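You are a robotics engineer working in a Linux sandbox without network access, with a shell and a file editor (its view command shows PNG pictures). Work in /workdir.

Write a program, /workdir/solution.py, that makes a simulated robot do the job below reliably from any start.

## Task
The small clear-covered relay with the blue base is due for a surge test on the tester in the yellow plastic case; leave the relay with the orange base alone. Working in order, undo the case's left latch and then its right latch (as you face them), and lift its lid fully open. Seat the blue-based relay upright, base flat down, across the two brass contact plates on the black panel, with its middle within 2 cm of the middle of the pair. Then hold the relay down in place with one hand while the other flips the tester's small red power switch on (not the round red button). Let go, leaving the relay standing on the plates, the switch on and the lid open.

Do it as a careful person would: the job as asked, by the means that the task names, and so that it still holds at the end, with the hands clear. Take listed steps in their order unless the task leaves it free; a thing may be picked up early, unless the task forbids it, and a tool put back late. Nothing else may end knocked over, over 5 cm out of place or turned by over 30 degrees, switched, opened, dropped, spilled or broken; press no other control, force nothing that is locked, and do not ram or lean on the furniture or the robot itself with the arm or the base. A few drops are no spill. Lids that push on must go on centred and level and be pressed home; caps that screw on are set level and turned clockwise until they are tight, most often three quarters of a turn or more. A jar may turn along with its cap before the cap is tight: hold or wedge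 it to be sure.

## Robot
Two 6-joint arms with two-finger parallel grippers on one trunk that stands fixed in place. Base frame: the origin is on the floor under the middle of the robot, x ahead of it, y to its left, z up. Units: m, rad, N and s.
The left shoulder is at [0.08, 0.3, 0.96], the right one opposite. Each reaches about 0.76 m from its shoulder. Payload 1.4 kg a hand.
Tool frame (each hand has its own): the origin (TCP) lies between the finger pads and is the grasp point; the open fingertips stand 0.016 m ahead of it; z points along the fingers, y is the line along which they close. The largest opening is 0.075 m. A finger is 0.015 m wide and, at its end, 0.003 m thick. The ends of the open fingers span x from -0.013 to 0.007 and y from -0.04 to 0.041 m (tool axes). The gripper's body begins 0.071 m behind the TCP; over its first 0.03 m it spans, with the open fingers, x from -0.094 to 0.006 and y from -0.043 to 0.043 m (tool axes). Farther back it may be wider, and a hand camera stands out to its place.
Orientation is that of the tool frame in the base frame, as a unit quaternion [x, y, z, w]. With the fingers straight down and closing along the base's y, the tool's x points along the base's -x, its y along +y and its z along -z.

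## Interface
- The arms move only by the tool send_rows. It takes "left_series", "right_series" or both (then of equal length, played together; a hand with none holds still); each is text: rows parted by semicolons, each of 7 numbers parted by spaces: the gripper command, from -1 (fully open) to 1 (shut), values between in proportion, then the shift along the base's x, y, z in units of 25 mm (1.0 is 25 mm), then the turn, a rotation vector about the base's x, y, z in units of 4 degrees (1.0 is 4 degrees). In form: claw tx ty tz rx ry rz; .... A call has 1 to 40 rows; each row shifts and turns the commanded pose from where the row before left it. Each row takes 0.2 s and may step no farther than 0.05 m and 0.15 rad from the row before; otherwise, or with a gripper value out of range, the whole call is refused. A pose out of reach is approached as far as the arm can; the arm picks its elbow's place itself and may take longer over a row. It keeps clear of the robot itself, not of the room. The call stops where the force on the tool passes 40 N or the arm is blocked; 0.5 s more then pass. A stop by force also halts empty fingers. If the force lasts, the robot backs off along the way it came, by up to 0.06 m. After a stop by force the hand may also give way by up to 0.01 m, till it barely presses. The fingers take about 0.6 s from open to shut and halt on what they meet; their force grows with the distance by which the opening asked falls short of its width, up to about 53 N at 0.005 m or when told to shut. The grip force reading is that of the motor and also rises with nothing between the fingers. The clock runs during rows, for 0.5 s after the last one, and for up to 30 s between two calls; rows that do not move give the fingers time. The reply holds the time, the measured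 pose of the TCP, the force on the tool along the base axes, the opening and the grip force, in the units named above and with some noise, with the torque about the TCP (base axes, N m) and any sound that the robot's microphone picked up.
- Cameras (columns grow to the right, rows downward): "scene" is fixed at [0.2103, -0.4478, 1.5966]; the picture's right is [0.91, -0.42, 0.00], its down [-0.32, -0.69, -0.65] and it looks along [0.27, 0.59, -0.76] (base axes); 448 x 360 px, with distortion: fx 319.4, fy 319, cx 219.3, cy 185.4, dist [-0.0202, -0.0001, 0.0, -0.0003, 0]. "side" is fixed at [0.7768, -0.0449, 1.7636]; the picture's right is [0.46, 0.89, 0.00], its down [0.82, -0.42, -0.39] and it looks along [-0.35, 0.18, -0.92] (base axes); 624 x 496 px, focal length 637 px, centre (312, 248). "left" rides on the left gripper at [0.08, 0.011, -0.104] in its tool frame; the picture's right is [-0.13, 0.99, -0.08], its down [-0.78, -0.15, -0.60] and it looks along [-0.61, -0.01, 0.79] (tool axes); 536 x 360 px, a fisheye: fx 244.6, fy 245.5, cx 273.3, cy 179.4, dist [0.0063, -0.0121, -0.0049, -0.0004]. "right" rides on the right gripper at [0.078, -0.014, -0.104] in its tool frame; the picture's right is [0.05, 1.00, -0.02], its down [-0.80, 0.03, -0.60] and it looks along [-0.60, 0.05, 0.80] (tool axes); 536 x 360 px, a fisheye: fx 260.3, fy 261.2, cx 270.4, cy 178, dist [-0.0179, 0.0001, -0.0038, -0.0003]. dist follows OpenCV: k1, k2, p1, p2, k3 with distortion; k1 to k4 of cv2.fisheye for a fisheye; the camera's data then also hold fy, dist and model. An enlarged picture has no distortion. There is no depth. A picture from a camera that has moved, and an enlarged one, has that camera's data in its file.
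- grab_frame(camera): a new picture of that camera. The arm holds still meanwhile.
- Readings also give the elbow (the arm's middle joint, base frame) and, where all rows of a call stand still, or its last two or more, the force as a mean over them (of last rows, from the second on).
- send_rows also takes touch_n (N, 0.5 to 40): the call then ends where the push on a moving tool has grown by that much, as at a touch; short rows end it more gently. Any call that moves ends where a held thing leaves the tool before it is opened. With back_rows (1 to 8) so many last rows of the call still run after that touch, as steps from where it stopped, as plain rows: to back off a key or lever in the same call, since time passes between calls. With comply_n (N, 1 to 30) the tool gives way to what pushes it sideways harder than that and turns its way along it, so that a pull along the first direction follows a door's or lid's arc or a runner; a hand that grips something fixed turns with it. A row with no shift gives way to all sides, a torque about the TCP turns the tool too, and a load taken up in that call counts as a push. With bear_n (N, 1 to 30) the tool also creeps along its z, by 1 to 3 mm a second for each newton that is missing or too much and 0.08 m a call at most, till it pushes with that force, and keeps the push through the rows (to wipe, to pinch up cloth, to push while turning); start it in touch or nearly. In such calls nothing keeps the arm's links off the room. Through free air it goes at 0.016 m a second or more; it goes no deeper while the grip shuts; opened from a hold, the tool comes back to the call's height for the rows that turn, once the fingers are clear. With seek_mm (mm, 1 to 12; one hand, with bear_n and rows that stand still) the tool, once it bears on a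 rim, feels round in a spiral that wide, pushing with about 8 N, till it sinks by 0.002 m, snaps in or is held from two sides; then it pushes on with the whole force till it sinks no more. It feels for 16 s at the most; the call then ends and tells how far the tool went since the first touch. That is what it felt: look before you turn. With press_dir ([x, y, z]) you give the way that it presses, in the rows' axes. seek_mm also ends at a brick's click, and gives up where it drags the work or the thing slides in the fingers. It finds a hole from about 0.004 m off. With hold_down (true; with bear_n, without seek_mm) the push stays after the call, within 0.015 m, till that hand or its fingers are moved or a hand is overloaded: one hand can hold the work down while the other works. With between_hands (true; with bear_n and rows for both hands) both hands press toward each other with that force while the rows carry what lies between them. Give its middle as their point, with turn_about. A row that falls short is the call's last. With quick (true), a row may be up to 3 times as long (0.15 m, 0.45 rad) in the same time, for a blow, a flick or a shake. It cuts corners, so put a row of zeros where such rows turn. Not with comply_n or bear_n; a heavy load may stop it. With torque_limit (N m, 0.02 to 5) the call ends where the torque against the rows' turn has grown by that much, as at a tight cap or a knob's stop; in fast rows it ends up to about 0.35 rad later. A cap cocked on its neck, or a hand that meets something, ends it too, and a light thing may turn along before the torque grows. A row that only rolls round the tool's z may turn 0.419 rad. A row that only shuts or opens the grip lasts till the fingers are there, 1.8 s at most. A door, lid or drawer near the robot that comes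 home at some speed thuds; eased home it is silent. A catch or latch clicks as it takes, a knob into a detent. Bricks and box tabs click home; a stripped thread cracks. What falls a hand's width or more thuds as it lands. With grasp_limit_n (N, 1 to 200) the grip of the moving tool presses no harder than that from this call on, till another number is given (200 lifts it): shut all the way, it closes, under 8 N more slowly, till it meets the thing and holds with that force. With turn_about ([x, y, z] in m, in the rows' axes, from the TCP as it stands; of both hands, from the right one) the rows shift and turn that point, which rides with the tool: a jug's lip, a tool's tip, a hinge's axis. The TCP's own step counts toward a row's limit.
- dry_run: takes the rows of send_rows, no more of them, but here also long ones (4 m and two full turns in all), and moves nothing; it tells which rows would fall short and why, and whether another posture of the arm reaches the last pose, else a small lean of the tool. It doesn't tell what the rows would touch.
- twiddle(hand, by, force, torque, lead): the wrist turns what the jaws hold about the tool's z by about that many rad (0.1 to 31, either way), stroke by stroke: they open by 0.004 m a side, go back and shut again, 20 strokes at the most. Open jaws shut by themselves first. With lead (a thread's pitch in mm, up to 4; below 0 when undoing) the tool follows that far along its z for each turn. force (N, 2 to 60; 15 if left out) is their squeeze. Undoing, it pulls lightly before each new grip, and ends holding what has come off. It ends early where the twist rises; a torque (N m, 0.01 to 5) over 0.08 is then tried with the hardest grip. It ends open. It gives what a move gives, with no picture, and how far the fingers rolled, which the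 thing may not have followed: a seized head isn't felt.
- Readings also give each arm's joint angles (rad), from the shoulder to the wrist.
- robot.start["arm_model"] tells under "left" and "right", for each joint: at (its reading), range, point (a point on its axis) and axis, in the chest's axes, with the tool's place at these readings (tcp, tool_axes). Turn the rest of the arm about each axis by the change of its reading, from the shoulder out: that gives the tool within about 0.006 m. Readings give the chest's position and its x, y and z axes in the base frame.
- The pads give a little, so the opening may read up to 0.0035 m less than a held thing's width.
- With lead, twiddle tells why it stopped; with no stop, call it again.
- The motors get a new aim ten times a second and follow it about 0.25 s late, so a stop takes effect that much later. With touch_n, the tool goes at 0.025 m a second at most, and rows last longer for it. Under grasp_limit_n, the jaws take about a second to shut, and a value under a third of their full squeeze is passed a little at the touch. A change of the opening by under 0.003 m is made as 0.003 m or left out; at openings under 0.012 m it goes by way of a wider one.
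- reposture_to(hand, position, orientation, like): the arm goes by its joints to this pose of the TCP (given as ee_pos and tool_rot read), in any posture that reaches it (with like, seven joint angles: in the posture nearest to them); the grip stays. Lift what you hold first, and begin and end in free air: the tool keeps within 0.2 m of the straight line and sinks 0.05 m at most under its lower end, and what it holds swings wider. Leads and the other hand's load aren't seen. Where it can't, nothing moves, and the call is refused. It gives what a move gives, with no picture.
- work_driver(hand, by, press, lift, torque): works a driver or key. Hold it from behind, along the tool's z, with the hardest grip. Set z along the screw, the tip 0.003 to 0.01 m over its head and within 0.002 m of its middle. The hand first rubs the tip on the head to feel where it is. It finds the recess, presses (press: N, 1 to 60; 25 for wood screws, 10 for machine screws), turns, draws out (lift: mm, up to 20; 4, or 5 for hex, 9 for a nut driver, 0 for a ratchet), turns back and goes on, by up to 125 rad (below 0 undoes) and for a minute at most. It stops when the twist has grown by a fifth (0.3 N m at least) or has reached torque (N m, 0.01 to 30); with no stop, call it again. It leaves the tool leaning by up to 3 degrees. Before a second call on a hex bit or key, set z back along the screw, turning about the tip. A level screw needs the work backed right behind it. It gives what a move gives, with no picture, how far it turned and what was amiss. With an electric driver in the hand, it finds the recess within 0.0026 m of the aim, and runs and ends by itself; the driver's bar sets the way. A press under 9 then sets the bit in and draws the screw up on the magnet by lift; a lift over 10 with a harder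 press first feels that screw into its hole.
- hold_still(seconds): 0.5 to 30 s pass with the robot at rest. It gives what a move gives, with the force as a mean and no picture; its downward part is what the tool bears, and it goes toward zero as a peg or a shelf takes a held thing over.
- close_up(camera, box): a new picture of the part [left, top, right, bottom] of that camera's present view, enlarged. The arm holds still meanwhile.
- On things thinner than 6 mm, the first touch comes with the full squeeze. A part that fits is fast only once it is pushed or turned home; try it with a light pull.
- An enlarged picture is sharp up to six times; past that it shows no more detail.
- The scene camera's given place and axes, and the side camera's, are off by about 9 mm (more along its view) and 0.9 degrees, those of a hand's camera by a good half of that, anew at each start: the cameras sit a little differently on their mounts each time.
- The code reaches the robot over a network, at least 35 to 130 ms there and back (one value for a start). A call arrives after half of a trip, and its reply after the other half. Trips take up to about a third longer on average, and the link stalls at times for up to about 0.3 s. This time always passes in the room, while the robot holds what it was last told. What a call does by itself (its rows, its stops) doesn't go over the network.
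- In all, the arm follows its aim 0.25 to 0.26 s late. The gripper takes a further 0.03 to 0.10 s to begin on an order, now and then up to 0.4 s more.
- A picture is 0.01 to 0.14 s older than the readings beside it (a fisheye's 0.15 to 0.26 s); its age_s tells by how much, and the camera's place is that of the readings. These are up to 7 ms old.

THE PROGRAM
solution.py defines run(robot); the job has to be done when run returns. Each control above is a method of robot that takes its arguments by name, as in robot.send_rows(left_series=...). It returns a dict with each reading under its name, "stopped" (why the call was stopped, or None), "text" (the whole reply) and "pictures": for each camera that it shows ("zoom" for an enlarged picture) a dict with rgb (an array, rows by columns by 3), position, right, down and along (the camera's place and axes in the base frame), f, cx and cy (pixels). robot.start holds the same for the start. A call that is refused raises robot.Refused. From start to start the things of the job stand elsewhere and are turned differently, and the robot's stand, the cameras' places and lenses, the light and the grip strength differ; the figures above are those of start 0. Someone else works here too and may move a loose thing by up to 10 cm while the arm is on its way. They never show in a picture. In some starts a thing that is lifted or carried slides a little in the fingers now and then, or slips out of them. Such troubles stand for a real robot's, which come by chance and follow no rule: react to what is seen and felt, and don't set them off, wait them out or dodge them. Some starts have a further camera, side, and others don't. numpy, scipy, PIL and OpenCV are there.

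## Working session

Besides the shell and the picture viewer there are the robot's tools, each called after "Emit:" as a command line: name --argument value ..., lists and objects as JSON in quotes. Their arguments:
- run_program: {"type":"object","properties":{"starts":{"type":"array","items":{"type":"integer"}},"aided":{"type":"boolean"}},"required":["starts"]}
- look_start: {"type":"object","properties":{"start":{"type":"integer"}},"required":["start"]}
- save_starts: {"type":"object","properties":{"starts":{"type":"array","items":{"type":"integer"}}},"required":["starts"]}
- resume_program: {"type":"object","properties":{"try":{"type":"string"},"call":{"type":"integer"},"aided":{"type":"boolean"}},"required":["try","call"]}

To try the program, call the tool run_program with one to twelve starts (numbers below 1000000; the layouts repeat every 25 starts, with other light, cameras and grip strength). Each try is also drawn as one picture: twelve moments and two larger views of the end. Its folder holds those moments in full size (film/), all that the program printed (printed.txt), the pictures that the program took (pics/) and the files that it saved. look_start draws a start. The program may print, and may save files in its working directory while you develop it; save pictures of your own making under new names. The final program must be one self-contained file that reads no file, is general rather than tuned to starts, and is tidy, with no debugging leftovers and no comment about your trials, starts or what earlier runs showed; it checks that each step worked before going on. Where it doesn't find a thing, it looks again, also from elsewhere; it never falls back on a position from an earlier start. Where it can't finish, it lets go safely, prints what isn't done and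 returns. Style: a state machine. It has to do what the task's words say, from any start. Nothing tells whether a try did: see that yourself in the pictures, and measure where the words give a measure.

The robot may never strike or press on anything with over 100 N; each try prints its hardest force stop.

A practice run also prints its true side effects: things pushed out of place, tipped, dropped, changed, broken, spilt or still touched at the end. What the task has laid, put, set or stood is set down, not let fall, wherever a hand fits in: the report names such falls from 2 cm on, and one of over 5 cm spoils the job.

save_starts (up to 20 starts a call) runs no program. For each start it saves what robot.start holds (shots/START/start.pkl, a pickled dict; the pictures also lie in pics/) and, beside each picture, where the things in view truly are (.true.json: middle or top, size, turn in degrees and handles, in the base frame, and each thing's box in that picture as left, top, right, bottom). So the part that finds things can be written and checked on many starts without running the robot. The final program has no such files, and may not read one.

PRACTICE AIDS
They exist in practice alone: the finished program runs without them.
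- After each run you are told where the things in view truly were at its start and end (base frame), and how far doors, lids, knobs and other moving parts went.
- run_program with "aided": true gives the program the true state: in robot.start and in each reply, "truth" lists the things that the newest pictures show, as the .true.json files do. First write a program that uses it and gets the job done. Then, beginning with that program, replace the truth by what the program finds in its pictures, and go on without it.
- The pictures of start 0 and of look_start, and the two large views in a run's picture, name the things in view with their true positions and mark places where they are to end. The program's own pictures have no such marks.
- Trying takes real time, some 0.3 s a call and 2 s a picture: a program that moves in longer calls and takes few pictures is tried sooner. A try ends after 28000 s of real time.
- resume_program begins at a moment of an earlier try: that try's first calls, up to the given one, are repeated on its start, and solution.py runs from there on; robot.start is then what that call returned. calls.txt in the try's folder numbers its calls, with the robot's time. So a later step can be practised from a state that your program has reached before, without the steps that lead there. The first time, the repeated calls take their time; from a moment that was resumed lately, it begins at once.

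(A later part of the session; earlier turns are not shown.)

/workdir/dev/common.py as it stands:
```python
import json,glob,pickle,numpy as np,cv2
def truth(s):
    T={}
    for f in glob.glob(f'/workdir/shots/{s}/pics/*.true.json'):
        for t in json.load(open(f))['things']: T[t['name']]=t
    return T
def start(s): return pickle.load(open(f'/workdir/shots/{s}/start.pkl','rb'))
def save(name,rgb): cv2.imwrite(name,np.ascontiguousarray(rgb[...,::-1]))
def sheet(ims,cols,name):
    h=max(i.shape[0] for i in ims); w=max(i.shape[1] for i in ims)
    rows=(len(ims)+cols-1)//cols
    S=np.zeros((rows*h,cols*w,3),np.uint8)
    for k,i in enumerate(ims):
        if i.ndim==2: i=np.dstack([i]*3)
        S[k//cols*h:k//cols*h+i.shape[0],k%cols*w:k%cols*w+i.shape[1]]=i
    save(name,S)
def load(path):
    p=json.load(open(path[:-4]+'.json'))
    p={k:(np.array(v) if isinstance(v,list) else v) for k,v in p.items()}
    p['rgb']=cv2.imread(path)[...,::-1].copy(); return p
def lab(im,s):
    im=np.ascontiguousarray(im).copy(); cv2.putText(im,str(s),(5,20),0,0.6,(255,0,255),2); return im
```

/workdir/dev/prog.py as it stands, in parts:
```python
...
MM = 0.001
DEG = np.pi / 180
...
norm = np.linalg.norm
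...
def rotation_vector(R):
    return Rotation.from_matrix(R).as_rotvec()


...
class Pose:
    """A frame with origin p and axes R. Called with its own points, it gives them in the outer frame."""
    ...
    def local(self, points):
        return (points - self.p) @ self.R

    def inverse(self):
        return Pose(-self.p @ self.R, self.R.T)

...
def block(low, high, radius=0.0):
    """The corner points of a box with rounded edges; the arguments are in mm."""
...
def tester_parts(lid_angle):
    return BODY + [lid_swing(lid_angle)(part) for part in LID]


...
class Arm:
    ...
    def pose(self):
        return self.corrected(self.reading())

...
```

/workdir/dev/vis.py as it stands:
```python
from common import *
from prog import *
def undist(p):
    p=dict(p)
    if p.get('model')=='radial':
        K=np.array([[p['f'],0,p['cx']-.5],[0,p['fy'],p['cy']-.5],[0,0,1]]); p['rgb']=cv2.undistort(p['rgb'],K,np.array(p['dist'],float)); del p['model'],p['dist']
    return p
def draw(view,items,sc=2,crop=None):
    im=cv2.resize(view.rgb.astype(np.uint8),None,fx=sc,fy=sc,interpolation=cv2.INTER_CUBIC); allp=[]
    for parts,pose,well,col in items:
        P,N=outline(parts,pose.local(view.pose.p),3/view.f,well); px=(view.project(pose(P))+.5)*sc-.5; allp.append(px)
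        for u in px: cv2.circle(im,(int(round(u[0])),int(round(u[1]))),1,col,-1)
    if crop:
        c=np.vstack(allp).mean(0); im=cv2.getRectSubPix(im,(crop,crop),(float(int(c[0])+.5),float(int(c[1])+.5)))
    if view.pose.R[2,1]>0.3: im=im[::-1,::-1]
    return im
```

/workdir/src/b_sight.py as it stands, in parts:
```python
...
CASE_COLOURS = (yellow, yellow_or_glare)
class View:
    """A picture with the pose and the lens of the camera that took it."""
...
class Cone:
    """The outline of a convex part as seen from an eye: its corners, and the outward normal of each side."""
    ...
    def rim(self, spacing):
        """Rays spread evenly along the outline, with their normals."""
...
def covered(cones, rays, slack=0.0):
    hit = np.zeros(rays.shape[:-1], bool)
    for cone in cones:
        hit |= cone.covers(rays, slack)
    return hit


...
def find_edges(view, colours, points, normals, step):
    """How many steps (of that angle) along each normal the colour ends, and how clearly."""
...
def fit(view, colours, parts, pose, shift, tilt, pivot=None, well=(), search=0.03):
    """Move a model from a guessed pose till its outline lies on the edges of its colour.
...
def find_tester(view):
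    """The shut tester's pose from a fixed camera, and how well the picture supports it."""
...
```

Emit:
run_program --starts '[6,9,18,20]' --aided true

```text
start 6: the program ran to its end; ended at 51 s after 35 calls; force stops 0; side effects: none; picture: runs/018_start6/film.png
truly, at the start (base frame, m): surge counter tester left latch middle [0.343, 0.481, 0.864], turned to 0.0 degrees (shut 0.0, open 168.0); surge counter tester right latch middle [0.541, 0.495, 0.864], turned to 0.0 degrees (shut 0.0, open 168.0); surge counter tester lid middle [0.434, 0.611, 0.89], turned to -0.0 degrees (shut 0.0, open 105.0); 24 volt relay middle [0.498, 0.283, 0.787], turned 41.0 degrees; surge counter tester middle [0.435, 0.589, 0.808], turned 4.0 degrees
truly, at the end (base frame, m): surge counter tester left latch middle [0.343, 0.481, 0.864], turned to 0.0 degrees (shut 0.0, open 168.0); surge counter tester right latch middle [0.541, 0.495, 0.864], turned to 0.0 degrees (shut 0.0, open 168.0); surge counter tester lid middle [0.434, 0.611, 0.89], turned to -0.0 degrees (shut 0.0, open 105.0); 24 volt relay middle [0.498, 0.283, 0.787], turned 41.0 degrees; surge counter tester middle [0.435, 0.589, 0.808], turned 4.0 degrees
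truly, parts that move: surge counter tester left latch turns from 0 (shut) to 168 (open) degrees: 0 at the start, 0 to 0 on the way, 0 at the end; surge counter tester right latch turns from 0 (shut) to 168 (open) degrees: 0 at the start, 0 to 0 on the way, 0 at the end; surge counter tester lid turns from 0 (shut) to 105 (open) degrees: -0 at the start, -0 to -0 on the way, -0 at the end; deep black case left handle turns from 0 (shut) to 90 (open) degrees: -0 at the start, -0 to -0 on the way, -0 at the end; deep black case left latch turns from 0 (shut) to 168 (open) degrees: 0 at the start, 0 to 0 on the way, 0 at the end; deep black case lid turns from 0 (shut) to 100 (open) degrees: -0 at the start, -0 to -0 on the way, -0 at the end; surge counter tester power switch turns from -18 (shut) to 18 (open) degrees: -18 at the start, -18 to -18 on the way, -18 at the end
left left 90 [-0.2  0.6 -0.9] 14
left right 90 [ 0.3  0.4 -0.3] 22

start 9: the program ran to its end; ended at 69 s after 50 calls; force stops 0; side effects: none; picture: runs/018_start9/film.png
truly, at the start (base frame, m): surge counter tester left latch middle [0.446, 0.019, 0.858], turned to 0.0 degrees (shut 0.0, open 168.0); surge counter tester right latch middle [0.564, -0.14, 0.858], turned to 0.0 degrees (shut 0.0, open 168.0); surge counter tester lid middle [0.603, 0.013, 0.884], turned to -0.0 degrees (shut 0.0, open 105.0); 24 volt relay middle [0.441, -0.143, 0.781], turned -71.0 degrees; 110 volt relay middle [0.504, -0.248, 0.781], turned -139.0 degrees; deep black case left latch middle [0.527, -0.413, 0.973], turned to 0.0 degrees (shut 0.0, open 168.0); deep black case left handle middle [0.647, -0.259, 0.856], turned to -0.0 degrees (shut 0.0, open 90.0); surge counter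 tester middle [0.586, 0.0, 0.802], turned -53.0 degrees
truly, at the end (base frame, m): surge counter tester left latch middle [0.446, 0.019, 0.858], turned to 0.0 degrees (shut 0.0, open 168.0); surge counter tester right latch middle [0.564, -0.14, 0.858], turned to 0.0 degrees (shut 0.0, open 168.0); surge counter tester lid middle [0.603, 0.013, 0.884], turned to -0.0 degrees (shut 0.0, open 105.0); 24 volt relay middle [0.441, -0.143, 0.781], turned -71.0 degrees; deep black case left latch middle [0.527, -0.413, 0.973], turned to 0.0 degrees (shut 0.0, open 168.0); 110 volt relay middle [0.504, -0.248, 0.781], turned -139.0 degrees; deep black case left handle middle [0.647, -0.259, 0.856], turned to -0.0 degrees (shut 0.0, open 90.0); deep black case lid middle [0.748, -0.478, 1.02], turned to -0.0 degrees (shut 0.0, open 100.0)
truly, parts that move: surge counter tester left latch turns from 0 (shut) to 168 (open) degrees: 0 at the start, 0 to 0 on the way, 0 at the end; surge counter tester right latch turns from 0 (shut) to 168 (open) degrees: 0 at the start, 0 to 0 on the way, 0 at the end; surge counter tester lid turns from 0 (shut) to 105 (open) degrees: -0 at the start, -0 to -0 on the way, -0 at the end; deep black case left latch turns from 0 (shut) to 168 (open) degrees: 0 at the start, 0 to 0 on the way, 0 at the end; deep black case left handle turns from 0 (shut) to 90 (open) degrees: -0 at the start, -0 to -0 on the way, -0 at the end; deep black case lid turns from 0 (shut) to 100 (open) degrees: -0 at the start, -0 to -0 on the way, -0 at the end
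left left 90 [ 0.4 -0.9  1. ] 15
right left -90 [-0.1 -0.6 -0.8] 30
right left 90 [ 0.4  0.3 -0.7] 35
right right -90 [-0.  -0.1  1.3] 41
right right 90 [ 0.1  0.4 -0.9] 46

start 18: the program ran to its end; ended at 67 s after 49 calls; force stops 0; side effects: none; picture: runs/018_start18/film.png
truly, at the start (base frame, m): surge counter tester left latch middle [0.518, 0.105, 0.862], turned to 0.0 degrees (shut 0.0, open 168.0); surge counter tester right latch middle [0.637, -0.053, 0.862], turned to 0.0 degrees (shut 0.0, open 168.0); surge counter tester lid middle [0.676, 0.1, 0.888], turned to -0.0 degrees (shut 0.0, open 105.0); 24 volt relay middle [0.536, -0.108, 0.785], turned -90.0 degrees; 110 volt relay middle [0.612, -0.205, 0.785], turned -136.0 degrees; deep black case left latch middle [0.645, -0.369, 0.977], turned to 0.0 degrees (shut 0.0, open 168.0); surge counter tester middle [0.659, 0.087, 0.806], turned -53.0 degrees; deep black case left handle middle [0.755, -0.208, 0.86], turned to -0.0 degrees (shut 0.0, open 90.0)
truly, at the end (base frame, m): surge counter tester left latch middle [0.518, 0.105, 0.862], turned to 0.0 degrees (shut 0.0, open 168.0); surge counter tester right latch middle [0.637, -0.053, 0.862], turned to 0.0 degrees (shut 0.0, open 168.0); surge counter tester lid middle [0.676, 0.1, 0.888], turned to -0.0 degrees (shut 0.0, open 105.0); 24 volt relay middle [0.536, -0.108, 0.785], turned -90.0 degrees; deep black case left latch middle [0.645, -0.369, 0.977], turned to 0.0 degrees (shut 0.0, open 168.0); 110 volt relay middle [0.612, -0.205, 0.785], turned -136.0 degrees
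truly, parts that move: surge counter tester left latch turns from 0 (shut) to 168 (open) degrees: 0 at the start, 0 to 0 on the way, 0 at the end; surge counter tester right latch turns from 0 (shut) to 168 (open) degrees: 0 at the start, 0 to 0 on the way, 0 at the end; surge counter tester lid turns from 0 (shut) to 105 (open) degrees: -0 at the start, -0 to -0 on the way, -0 at the end; deep black case left latch turns from 0 (shut) to 168 (open) degrees: 0 at the start, 0 to 0 on the way, 0 at the end; deep black case left handle turns from 0 (shut) to 90 (open) degrees: -0 at the start, -0 to -0 on the way, -0 at the end; deep black case lid turns from 0 (shut) to 100 (open) degrees: -0 at the start, -0 to -0 on the way, -0 at the end
left left 90 [0.4 0.2 0.5] 16
right left -90 [0.5 0.  1.3] 31
right left 90 [-0.1  1.4  0.3] 35
right right -90 [-0.2  0.   0.1] 41
right right 90 [-0.2 -0.4 -1.2] 45

start 20: the program ran to its end; ended at 66 s after 49 calls; force stops 0; side effects: none; picture: runs/018_start20/film.png
truly, at the start (base frame, m): surge counter tester left latch middle [0.488, -0.265, 0.856], turned to 0.0 degrees (shut 0.0, open 168.0); surge counter tester right latch middle [0.417, -0.45, 0.856], turned to 0.0 degrees (shut 0.0, open 168.0); surge counter tester lid middle [0.567, -0.402, 0.882], turned to -0.0 degrees (shut 0.0, open 105.0); 24 volt relay middle [0.286, -0.376, 0.779], turned 64.0 degrees; flat black case right latch middle [0.585, 0.379, 0.874], turned to 0.0 degrees (shut 0.0, open 168.0); surge counter tester middle [0.547, -0.394, 0.8], turned -111.0 degrees; 110 volt relay middle [0.3, -0.583, 0.779], turned -175.0 degrees; flat black case handle middle [0.6, 0.563, 0.791], turned to -0.0 degrees (shut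 0.0, open 90.0); deep black case left handle middle [0.409, -0.676, 0.854], turned to -0.0 degrees (shut 0.0, open 90.0)
truly, at the end (base frame, m): surge counter tester left latch middle [0.488, -0.265, 0.856], turned to 0.0 degrees (shut 0.0, open 168.0); surge counter tester right latch middle [0.417, -0.45, 0.856], turned to 0.0 degrees (shut 0.0, open 168.0); surge counter tester lid middle [0.567, -0.402, 0.882], turned to -0.0 degrees (shut 0.0, open 105.0); 24 volt relay middle [0.286, -0.376, 0.779], turned 64.0 degrees; flat black case right latch middle [0.585, 0.379, 0.874], turned to 0.0 degrees (shut 0.0, open 168.0); surge counter tester middle [0.547, -0.394, 0.8], turned -111.0 degrees; 110 volt relay middle [0.3, -0.583, 0.779], turned -175.0 degrees; deep black case left handle middle [0.409, -0.676, 0.854], turned to -0.0 degrees (shut 0.0, open 90.0); deep black case left latch middle [0.221, -0.731, 0.971], turned to 0.0 degrees (shut 0.0, open 168.0)
truly, parts that move: surge counter tester left latch turns from 0 (shut) to 168 (open) degrees: 0 at the start, 0 to 0 on the way, 0 at the end; surge counter tester right latch turns from 0 (shut) to 168 (open) degrees: 0 at the start, 0 to 0 on the way, 0 at the end; surge counter tester lid turns from 0 (shut) to 105 (open) degrees: -0 at the start, -0 to -0 on the way, -0 at the end; flat black case right latch turns from 0 (shut) to 168 (open) degrees: 0 at the start, 0 to 0 on the way, 0 at the end; flat black case handle turns from 0 (shut) to 90 (open) degrees: -0 at the start, -0 to -0 on the way, -0 at the end; deep black case left handle turns from 0 (shut) to 90 (open) degrees: -0 at the start, -0 to -0 on the way, -0 at the end; deep black case left latch turns from 0 (shut) to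 168 (open) degrees: 0 at the start, 0 to 0 on the way, 0 at the end
left left -90 [-0.1  0.5 -0.6] 16
right left -90 [-0.7 -0.1 -1.4] 31
right left 90 [-0.5  0.3 -1.7] 35
right right -90 [-0.6  0.1 -0.7] 41
right right 90 [-0.4  0.  -1.2] 45
```

```bash
cd /workdir/dev && cat > t2.py <<'EOF'
import sys,time
from vis import *
def fingers(gap):
    prof=np.array([(5,16,3),(-5,16,3),(-46,-28,14),(-92,-54,22),(-94,-71,24),(8,-68,24),(6,-12,8)],float)
    one=np.array([(x,y,z) for x,z,t in prof for y in(0,t)])*MM+[0,gap/2,0]
    return [one,one*[1,-1,1]]
if __name__=='__main__':
  ims=[]
  for d in sys.argv[1:]:
    L=pickle.load(open(f'../runs/{d}/log.pkl','rb')); C=Pose(*L['case']); print(d)
    for e in L['log']:
        if e['tag']=='tips': continue
        v=View(e['pic']); rd=Pose(*e['read']); mount=rd.inverse()@v.pose
        v.hidden=[Cone(mount.local(f),np.zeros(3)) for f in fingers(e['gap'])]
        P,q=fit(v,CASE_COLOURS,tester_parts(0),C,0.02,0.07,pivot=rd.p,search=0.15)
        tr=C@P.inverse()@rd
        print('%-5s %-18s q %.2f dp'%(e['side'],e['tag'],q),((tr.p-rd.p)*1000).round(1),'tool',(rd.local(tr.p)*1000).round(1),'dR world',(rotation_vector(tr.R@rd.R.T)/DEG).round(1),'tool',(rotation_vector(rd.R.T@tr.R)/DEG).round(1))
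        if not e['tag'].endswith(' s'): ims.append(lab(draw(v,[(tester_parts(0),P,(),(0,255,255))],sc=1),f"{e['side']} {e['tag']} {q:.2f}"))
  sheet(ims[:16],4,'v/s.png')
EOF
python3 t2.py 017_start0 017_start3
```

```text
017_start0
left  survey             q 0.60 dp [21.2  2.3  1.5] tool [-19.6   6.4   5.6] dR world [-0.5 -1.   1.2] tool [-0.1 -1.1 -1.3]
left  latch left -90     q 0.83 dp [-4.2  6.8  9.5] tool [-7.5 -1.2 -9.8] dR world [ 0.  -3.2  0.5] tool [ 3.1  0.2 -0.7]
left  latch left -90 s   q 0.85 dp [-4.1  7.8  8.8] tool [-8.4 -1.1 -9.1] dR world [-0.2 -3.   0.6] tool [ 3.   0.3 -0.8]
left  latch left 90      q 0.77 dp [  6.4 -13.8   4.1] tool [-15.2   2.8  -3.1] dR world [-2.6 -1.3  0.3] tool [-0.3 -2.5 -1.4]
left  latch left 90 s    q 0.73 dp [  7.3 -14.4   4.5] tool [-16.1   3.6  -3.2] dR world [-2.4 -1.3 -0. ] tool [-0.4 -2.4 -1.1]
left  lid left           q 0.87 dp [ 0.1 -6.9 21.4] tool [-16.3  -6.6 -14. ] dR world [-1.  -3.3  1.1] tool [ 0.2 -2.8 -2.3]
left  latch right 90     q 0.77 dp [  4.9 -13.2   3.1] tool [-13.9   3.8  -1. ] dR world [-1.9 -0.6  0. ] tool [-0.3 -1.6 -1.2]
left  latch right 90 s   q 0.76 dp [  3.4 -12.1   3.3] tool [-12.5   2.9  -2. ] dR world [-2.1 -0.8 -0.1] tool [-0.4 -1.9 -1.2]
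left  lid right          q 0.93 dp [-0.8 -2.5 16.1] tool [-12.2  -2.  -10.6] dR world [-2.7 -2.1 -1.8] tool [ 3.4 -1.1 -1.5]
right survey             q 0.88 dp [-4.5 -6.6 -9.5] tool [12.  -2.4  2.3] dR world [-2.  -1.6  1.2] tool [ 1.2 -0.  -2.5]
right latch left 90      q 0.83 dp [ 0.4 -7.5 -5.3] tool [-6.7 -6.2  1.4] dR world [-2.2  0.1  2.9] tool [ 1.1  0.7 -3.4]
right latch left 90 s    q 0.84 dp [-0.2 -8.7 -5.8] tool [-7.5 -7.2  0.9] dR world [-2.2  0.3  3.1] tool [ 1.3  0.9 -3.4]
right lid left           q 0.87 dp [-0.6 -9.2 -4. ] tool [ 5.3 -8.5 -0.7] dR world [-3.   1.2  2.5] tool [-0.7  2.1 -3.4]
right latch right -90    q 0.88 dp [-2.5 -0.9  1.7] tool [ 0.5  1.2 -2.9] dR world [-2.8  0.9  1.6] tool [-1.4  1.2 -2.8]
right latch right -90 s  q 0.90 dp [-3.3 -0.7  2.1] tool [ 0.1  1.5 -3.6] dR world [-2.9  0.8  1.5] tool [-1.3  1.4 -2.8]
right latch right 90     q 0.82 dp [-3.6  2.9  2.2] tool [ 4.  -1.2 -3.1] dR world [-2.1  1.2  2. ] tool [ 1.9 -0.6 -2.5]
right latch right 90 s   q 0.78 dp [-4.9  3.1  2. ] tool [ 4.5 -2.4 -3.3] dR world [-2.3  1.3  2. ] tool [ 2.  -0.7 -2.5]
right lid right          q 0.84 dp [-7.1 -4.2 -3.2] tool [ 7.2 -1.6 -4.9] dR world [-3.4  0.7 -0.1] tool [ 1.8  1.8 -2.4]
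017_start3
left  survey             q 0.77 dp [-8.9  0.1 -5.9] tool [ 8.2 -6.8 -0.7] dR world [-1.4  0.4  0.8] tool [ 0.2 -0.8 -1.4]
left  lid left           q 0.89 dp [-13.6   0.   -3.8] tool [ 9.7 -4.9 -9.1] dR world [-1.2  1.6  1.3] tool [-0.3  1.  -2.1]
right survey             q 0.79 dp [-4.8 12.6  4.3] tool [ 4.6 11.8 -6.3] dR world [ 2.8  0.5 -1.9] tool [-1.9  0.8  2.7]
right latch left -90     q 0.76 dp [-12.1  -3.7   0.5] tool [ 7.8  8.8 -4.7] dR world [ 0.9  2.1 -1.5] tool [-2.2  0.5  1.5]
right latch left -90 s   q 0.86 dp [-11.   -3.5   0.6] tool [ 7.2  7.9 -4.3] dR world [ 0.9  2.4 -1.7] tool [-2.6  0.7  1.5]
right latch left 90      q 0.88 dp [ 7.8  5.  11. ] tool [ 6.2 10.8 -7.2] dR world [ 2.9  0.8 -1.1] tool [1.3 2.  2.1]
right latch left 90 s    q 0.87 dp [7.8 6.4 9.8] tool [ 7.7 10.  -6.2] dR world [ 2.6  0.6 -1.2] tool [1.1 1.7 2.1]
right lid left           q 0.88 dp [-9.1  7.2 -1.7] tool [ 7.7  3.4 -8.1] dR world [3.6 0.6 1.6] tool [-3.   1.9  1.7]
right latch right -90    q 0.84 dp [-10.2   3.9   1.5] tool [ 1.9  9.  -6. ] dR world [ 2.4  0.6 -1.7] tool [-1.7 -0.8  2.3]
right latch right -90 s  q 0.82 dp [-11.1   4.4   0.6] tool [ 1.9 10.4 -5.5] dR world [ 2.3  0.6 -1.8] tool [-1.6 -0.7  2.3]
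right latch right 90     q 0.74 dp [ 7.  -8.  -1.1] tool [-5.1  7.9  5. ] dR world [ 2.4 -1.1 -0.7] tool [-0.2  2.1  1.8]
right latch right 90 s   q 0.76 dp [ 6.4 -6.5  2.3] tool [-3.8  8.5  1.5] dR world [ 2.8 -1.4 -1. ] tool [-0.3  2.4  2.3]
right lid right          q 0.86 dp [-5.6  8.  -2.5] tool [ 6.7  5.4 -5.2] dR world [ 3.6 -0.6  0.3] tool [-2.3  0.7  2.7]
```

View /workdir/dev/v/s.png

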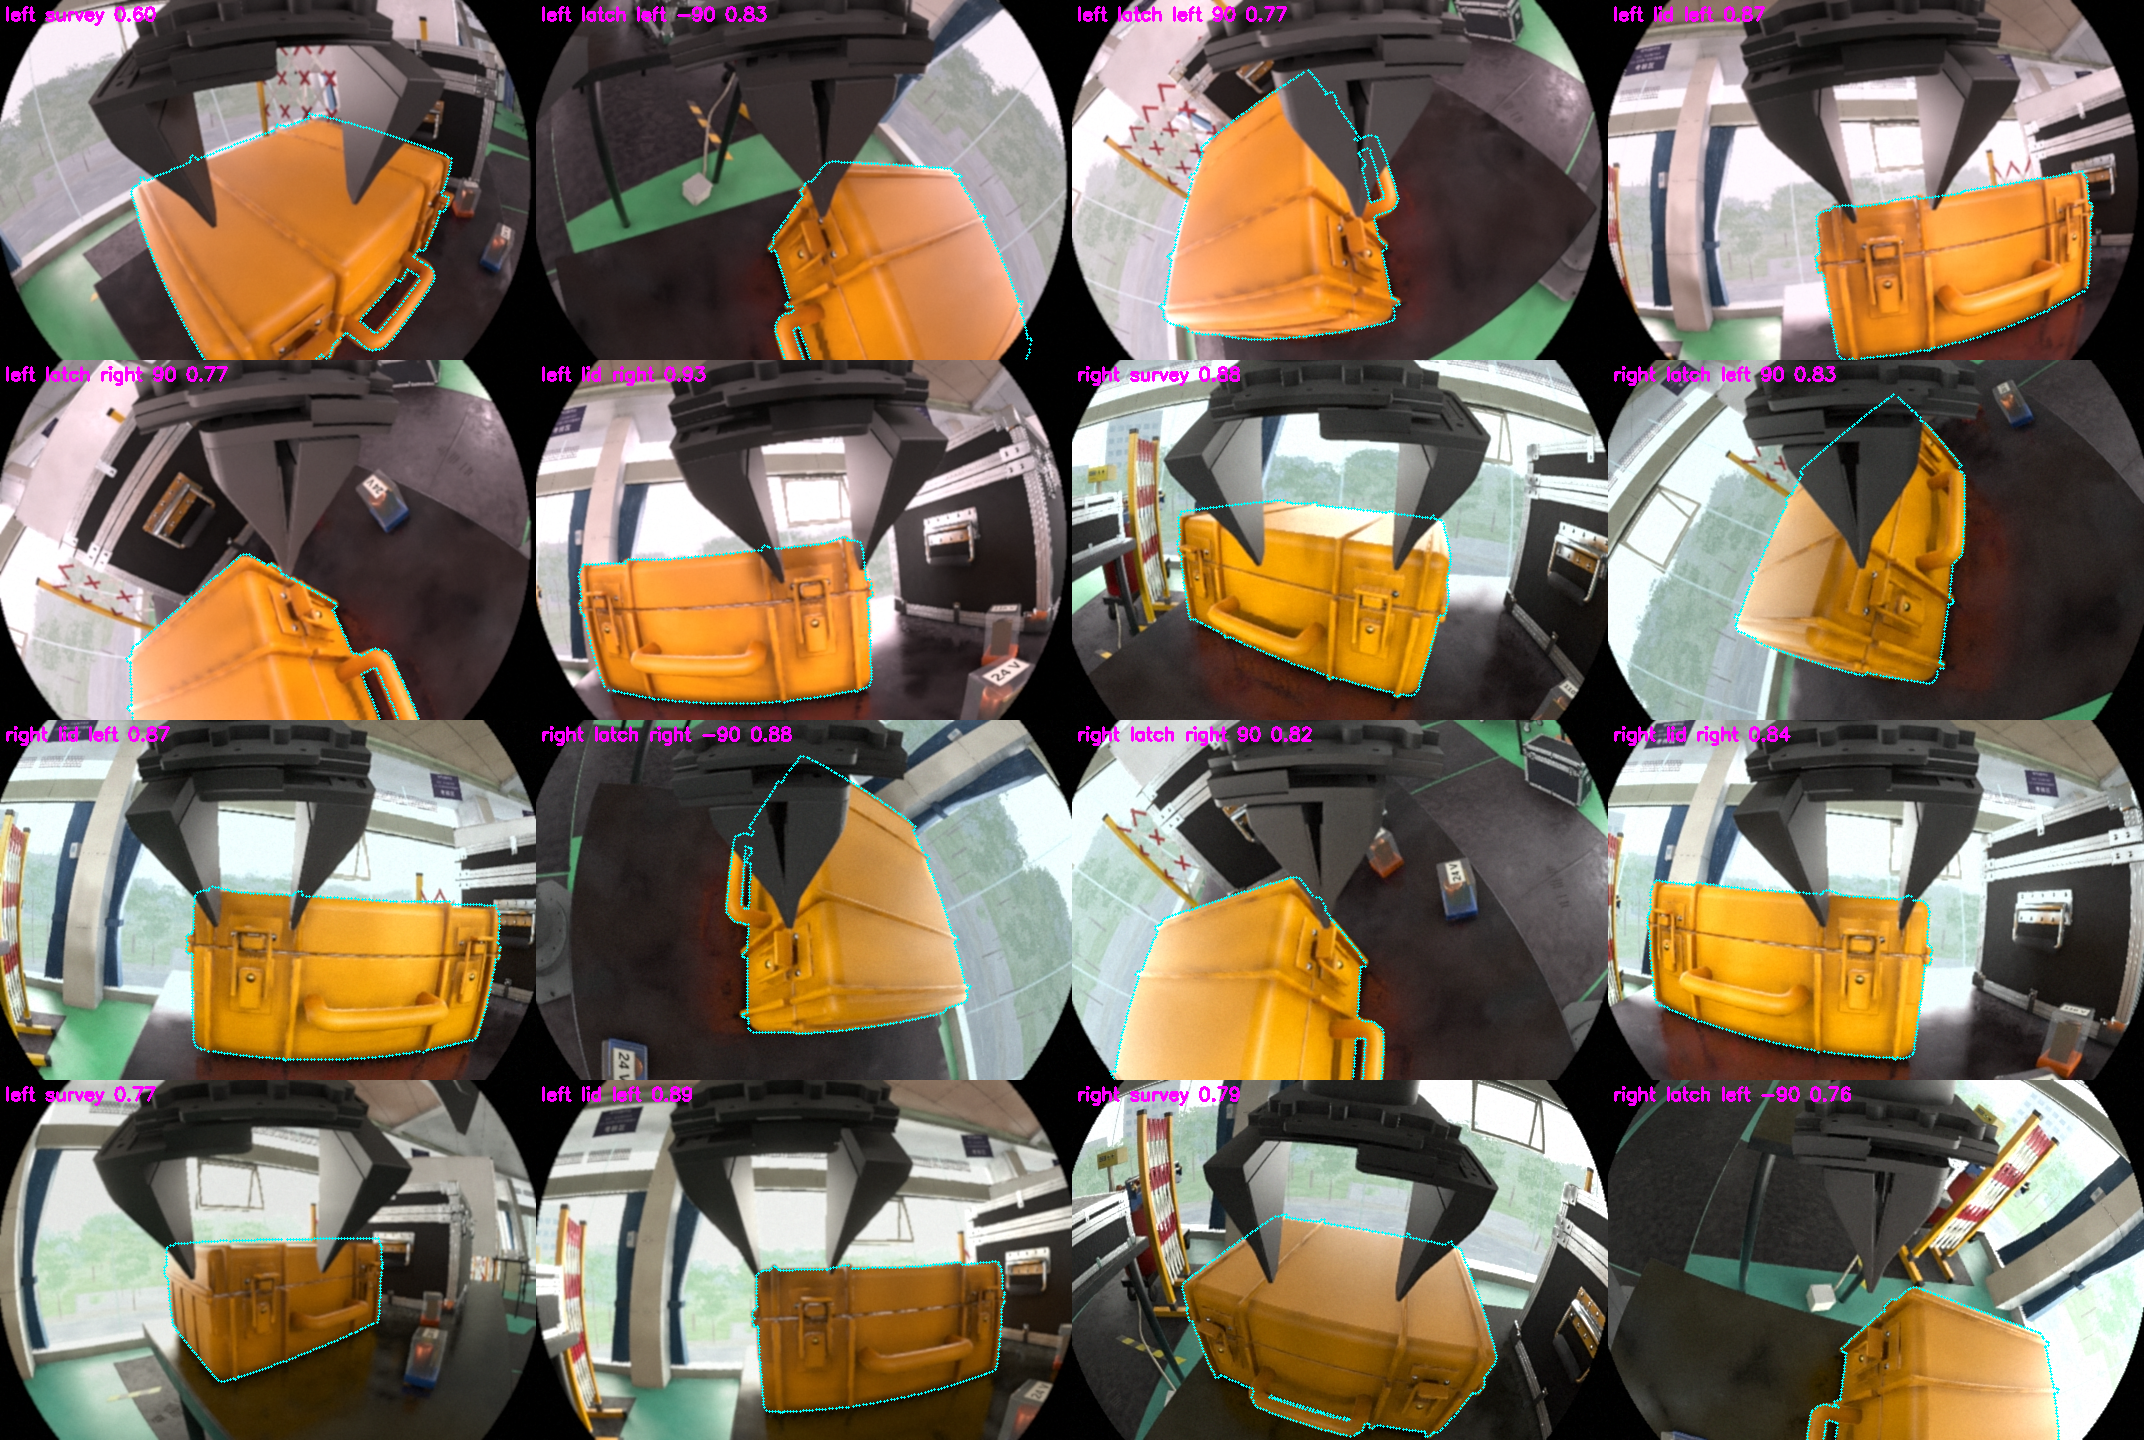

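```bash
cd /workdir/dev && cat > ba.py <<'EOF'
import sys,time
from vis import *
from t2 import fingers
th=dict(bx=150,by=110,byb=110,bz0=0,br=8, fx=154,fy=108,fz0=92,fz1=108, hx=47,hy=147,hz=62,hr=7, hc=8, ry=117,ryb=114,rz0=6,rz1=96,rx1=66,rx2=132,rw=2.5, ky=122,kz0=56,kz1=92,
 lx=150,ly=110,lyb=110,lz=144,lr=8, lry=114,lryb=114,lrz=147,lrc=6, sx=153, tx=99,ty=135.5,tz=120.5)
fixed={'tx':1e-3,'bz0':0.3,'ty':1,'tz':1,'lz':0.3}
def model(t):
    globals().update(t)
    ball=lambda x,y:block((x-hr,y-hr,hz-hr),(x+hr,y+hr,hz+hr),hr)
    pts=[(-hx,-105),(-hx,-hy+hc),(-hx+hc,-hy),(hx-hc,-hy),(hx,-hy+hc),(hx,-105)]
    return ([block((-bx,-by,bz0),(bx,byb,108),br),block((-fx,-fy,fz0),(fx,fy,fz1),2)]+[np.vstack([ball(*a),ball(*b)]) for a,b in zip(pts,pts[1:])]
      +[block((x-rw,-ry,rz0),(x+rw,ryb,rz1),2) for x in(-rx2,-rx1,rx1,rx2)]+[block((x-9,-ky,kz0),(x+9,-105,kz1),2) for x in(-tx,tx)]
      +[block((-lx,-ly,92),(lx,lyb,lz),lr)]+[np.vstack([block((x-rw,-lry,103),(x+rw,lryb,lrz-lrc),2),block((x-rw,-lry+lrc,103),(x+rw,lryb-lrc,lrz),2)]) for x in(-rx2,-rx1,rx1,rx2)]
      +[block((-sx,y-2,10),(sx,y+2,70),1.5) for y in(-55,0,55)]
      +[block((x-13,-ty,tz-3.5),(x+13,-122.6,tz),1) for x in(-tx,tx)])
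V=[]
for d in sorted(glob.glob('../runs/01[78]_*')):
    L=pickle.load(open(f'{d}/log.pkl','rb')); C=Pose(*L['case'])
    for e in L['log']:
        if e['tag']=='tips' or e['tag'].endswith(' s'): continue
        v=View(e['pic']); rd=Pose(*e['read']); mount=rd.inverse()@v.pose
        v.hidden=[Cone(mount.local(f),np.zeros(3)) for f in fingers(e['gap'])]
        P,q=fit(v,CASE_COLOURS,model(th),C,0.02,0.07,pivot=rd.p,search=0.15); V.append([v,P,e['tag']])
        if q<0.6: print(d,e['tag'],q)
for s in range(0,40,3):
    for cam in('scene','side'):
        v=View(undist(start(s)['pictures'][cam])); V.append([v,find_tester(v)[0],cam])
keys=list(th); th0=dict(th)
for it in range(7):
    M=model(th); Md=[model({**th,k:th[k]+0.2}) for k in keys]; H=np.diag([1/fixed.get(k,4)**2 for k in keys]); g=H@np.array([th0[k]-th[k] for k in keys]); res=[]
    for item in V:
        v,P,_=item; P,q=fit(v,CASE_COLOURS,M,P,0.02,0.05,search=0.02); item[1]=P; eye=P.local(v.pose.p)
        cones=[Cone(m,eye) for m in M]; A=[];B=[];r=[];w=[]
        for i,c in enumerate(cones):
            rays,n=c.rim(3/v.f); f=~covered([o for o in cones if o is not c],rays,-1e-5); rays,n=rays[f],n[f]
            if not len(n): continue
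            pts=rays+eye; miss,cl=find_edges(v,CASE_COLOURS,P(pts),n@P.R.T,1/v.f); k=v.f/norm(rays,axis=1)[:,None]
            h0=(n@M[i].T).max(1); A.append(np.array([((n@m[i].T).max(1)-h0)/0.2 for m in Md]).T*k); B.append(np.c_[n,np.cross(pts,n)]*k); r.append(miss); w.append(0.2*np.nan_to_num(cl)/(1+(miss/(3 if it<3 else 1.5))**2)**2)
        A,B,r,w=np.vstack(A),np.vstack(B),np.hstack(r),np.hstack(w); S=np.linalg.inv(B.T*w@B+np.eye(6)*100); AB=A.T*w@B
        H+=A.T*w@A-AB@S@AB.T; g+=A.T*w@r-AB@S@(B.T*w@r); res.append((q,np.median(abs(r[w>0]))))
    d=np.linalg.solve(H,g)
    for k,x in zip(keys,d): th[k]+=x
    print(np.mean(res,0))
print({k:(round(float(th[k]),1),round(float(s),1)) for k,s in zip(keys,np.sqrt(np.diag(np.linalg.inv(H))))})
pickle.dump((th,V),open('ba.pkl','wb'))
sheet([draw(v,[(model(th),P,(),(0,255,255))],sc=2,crop=700) for v,P,t in [V[i] for i in(0,2,3,7,8,13)]],3,'v/s.png')
EOF
python3 ba.py
```

```text
../runs/017_start0 survey 0.5959885386819485
../runs/018_start18 lid left 0.5907473309608541
../runs/018_start18 lid right 0.5901060070671378
../runs/018_start6 latch left 90 0.5675675675675675
../runs/018_start6 lid left 0.44537815126050423
../runs/018_start6 lid right 0.3319838056680162
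../runs/018_start6 survey 0.39204545454545453
[0.79688902 0.51841469]
[0.85876245 0.33362351]
[0.86806931 0.29631242]
[0.86596839 0.28665188]
[0.86489309 0.27966617]
[0.86466468 0.2780103 ]
[0.8625411  0.27577046]
{'bx': (151.0, 0.4), 'by': (111.7, 0.5), 'byb': (110.3, 1.2), 'bz0': (-0.2, 0.3), 'br': (16.0, 0.6), 'fx': (155.1, 0.4), 'fy': (110.2, 0.5), 'fz0': (92.7, 0.6), 'fz1': (107.1, 0.5), 'hx': (50.0, 0.2), 'hy': (146.6, 0.4), 'hz': (61.0, 0.5), 'hr': (8.1, 0.1), 'hc': (7.2, 0.3), 'ry': (120.3, 0.4), 'ryb': (111.0, 1.8), 'rz0': (11.5, 0.5), 'rz1': (97.7, 1.4), 'rx1': (66.4, 0.3), 'rx2': (132.6, 0.4), 'rw': (3.1, 0.2), 'ky': (124.7, 0.6), 'kz0': (59.7, 2.6), 'kz1': (92.3, 3.6), 'lx': (150.8, 0.4), 'ly': (111.0, 0.5), 'lyb': (109.6, 0.6), 'lz': (144.2, 0.3), 'lr': (10.0, 0.7), 'lry': (117.0, 0.5), 'lryb': (109.7, 0.7), 'lrz': (146.8, 0.4), 'lrc': (2.4, 0.8), 'sx': (153.4, 0.5), 'tx': (99.0, 0.0), 'ty': (134.9, 0.5), 'tz': (119.6, 0.6)}
```

```bash
cd /workdir/dev && cat > t3.py <<'EOF'
src=open('ba.py').read(); exec(src[:src.index('V=[]')])
th,V=pickle.load(open('ba.pkl','rb')); M=model(th)
R=[(fit(v,CASE_COLOURS,M,P,0.02,0.05,search=0.02)[1],i) for i,(v,P,t) in enumerate(V)]; R.sort()
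sheet([lab(draw(V[i][0],[(M,V[i][1],(),(0,255,255))],sc=1.2)[:432,:643],'%d %.2f'%(i,q)) for q,i in R[:9]],3,'v/s.png')
EOF
python3 t3.py
```

```text
(no output)
```

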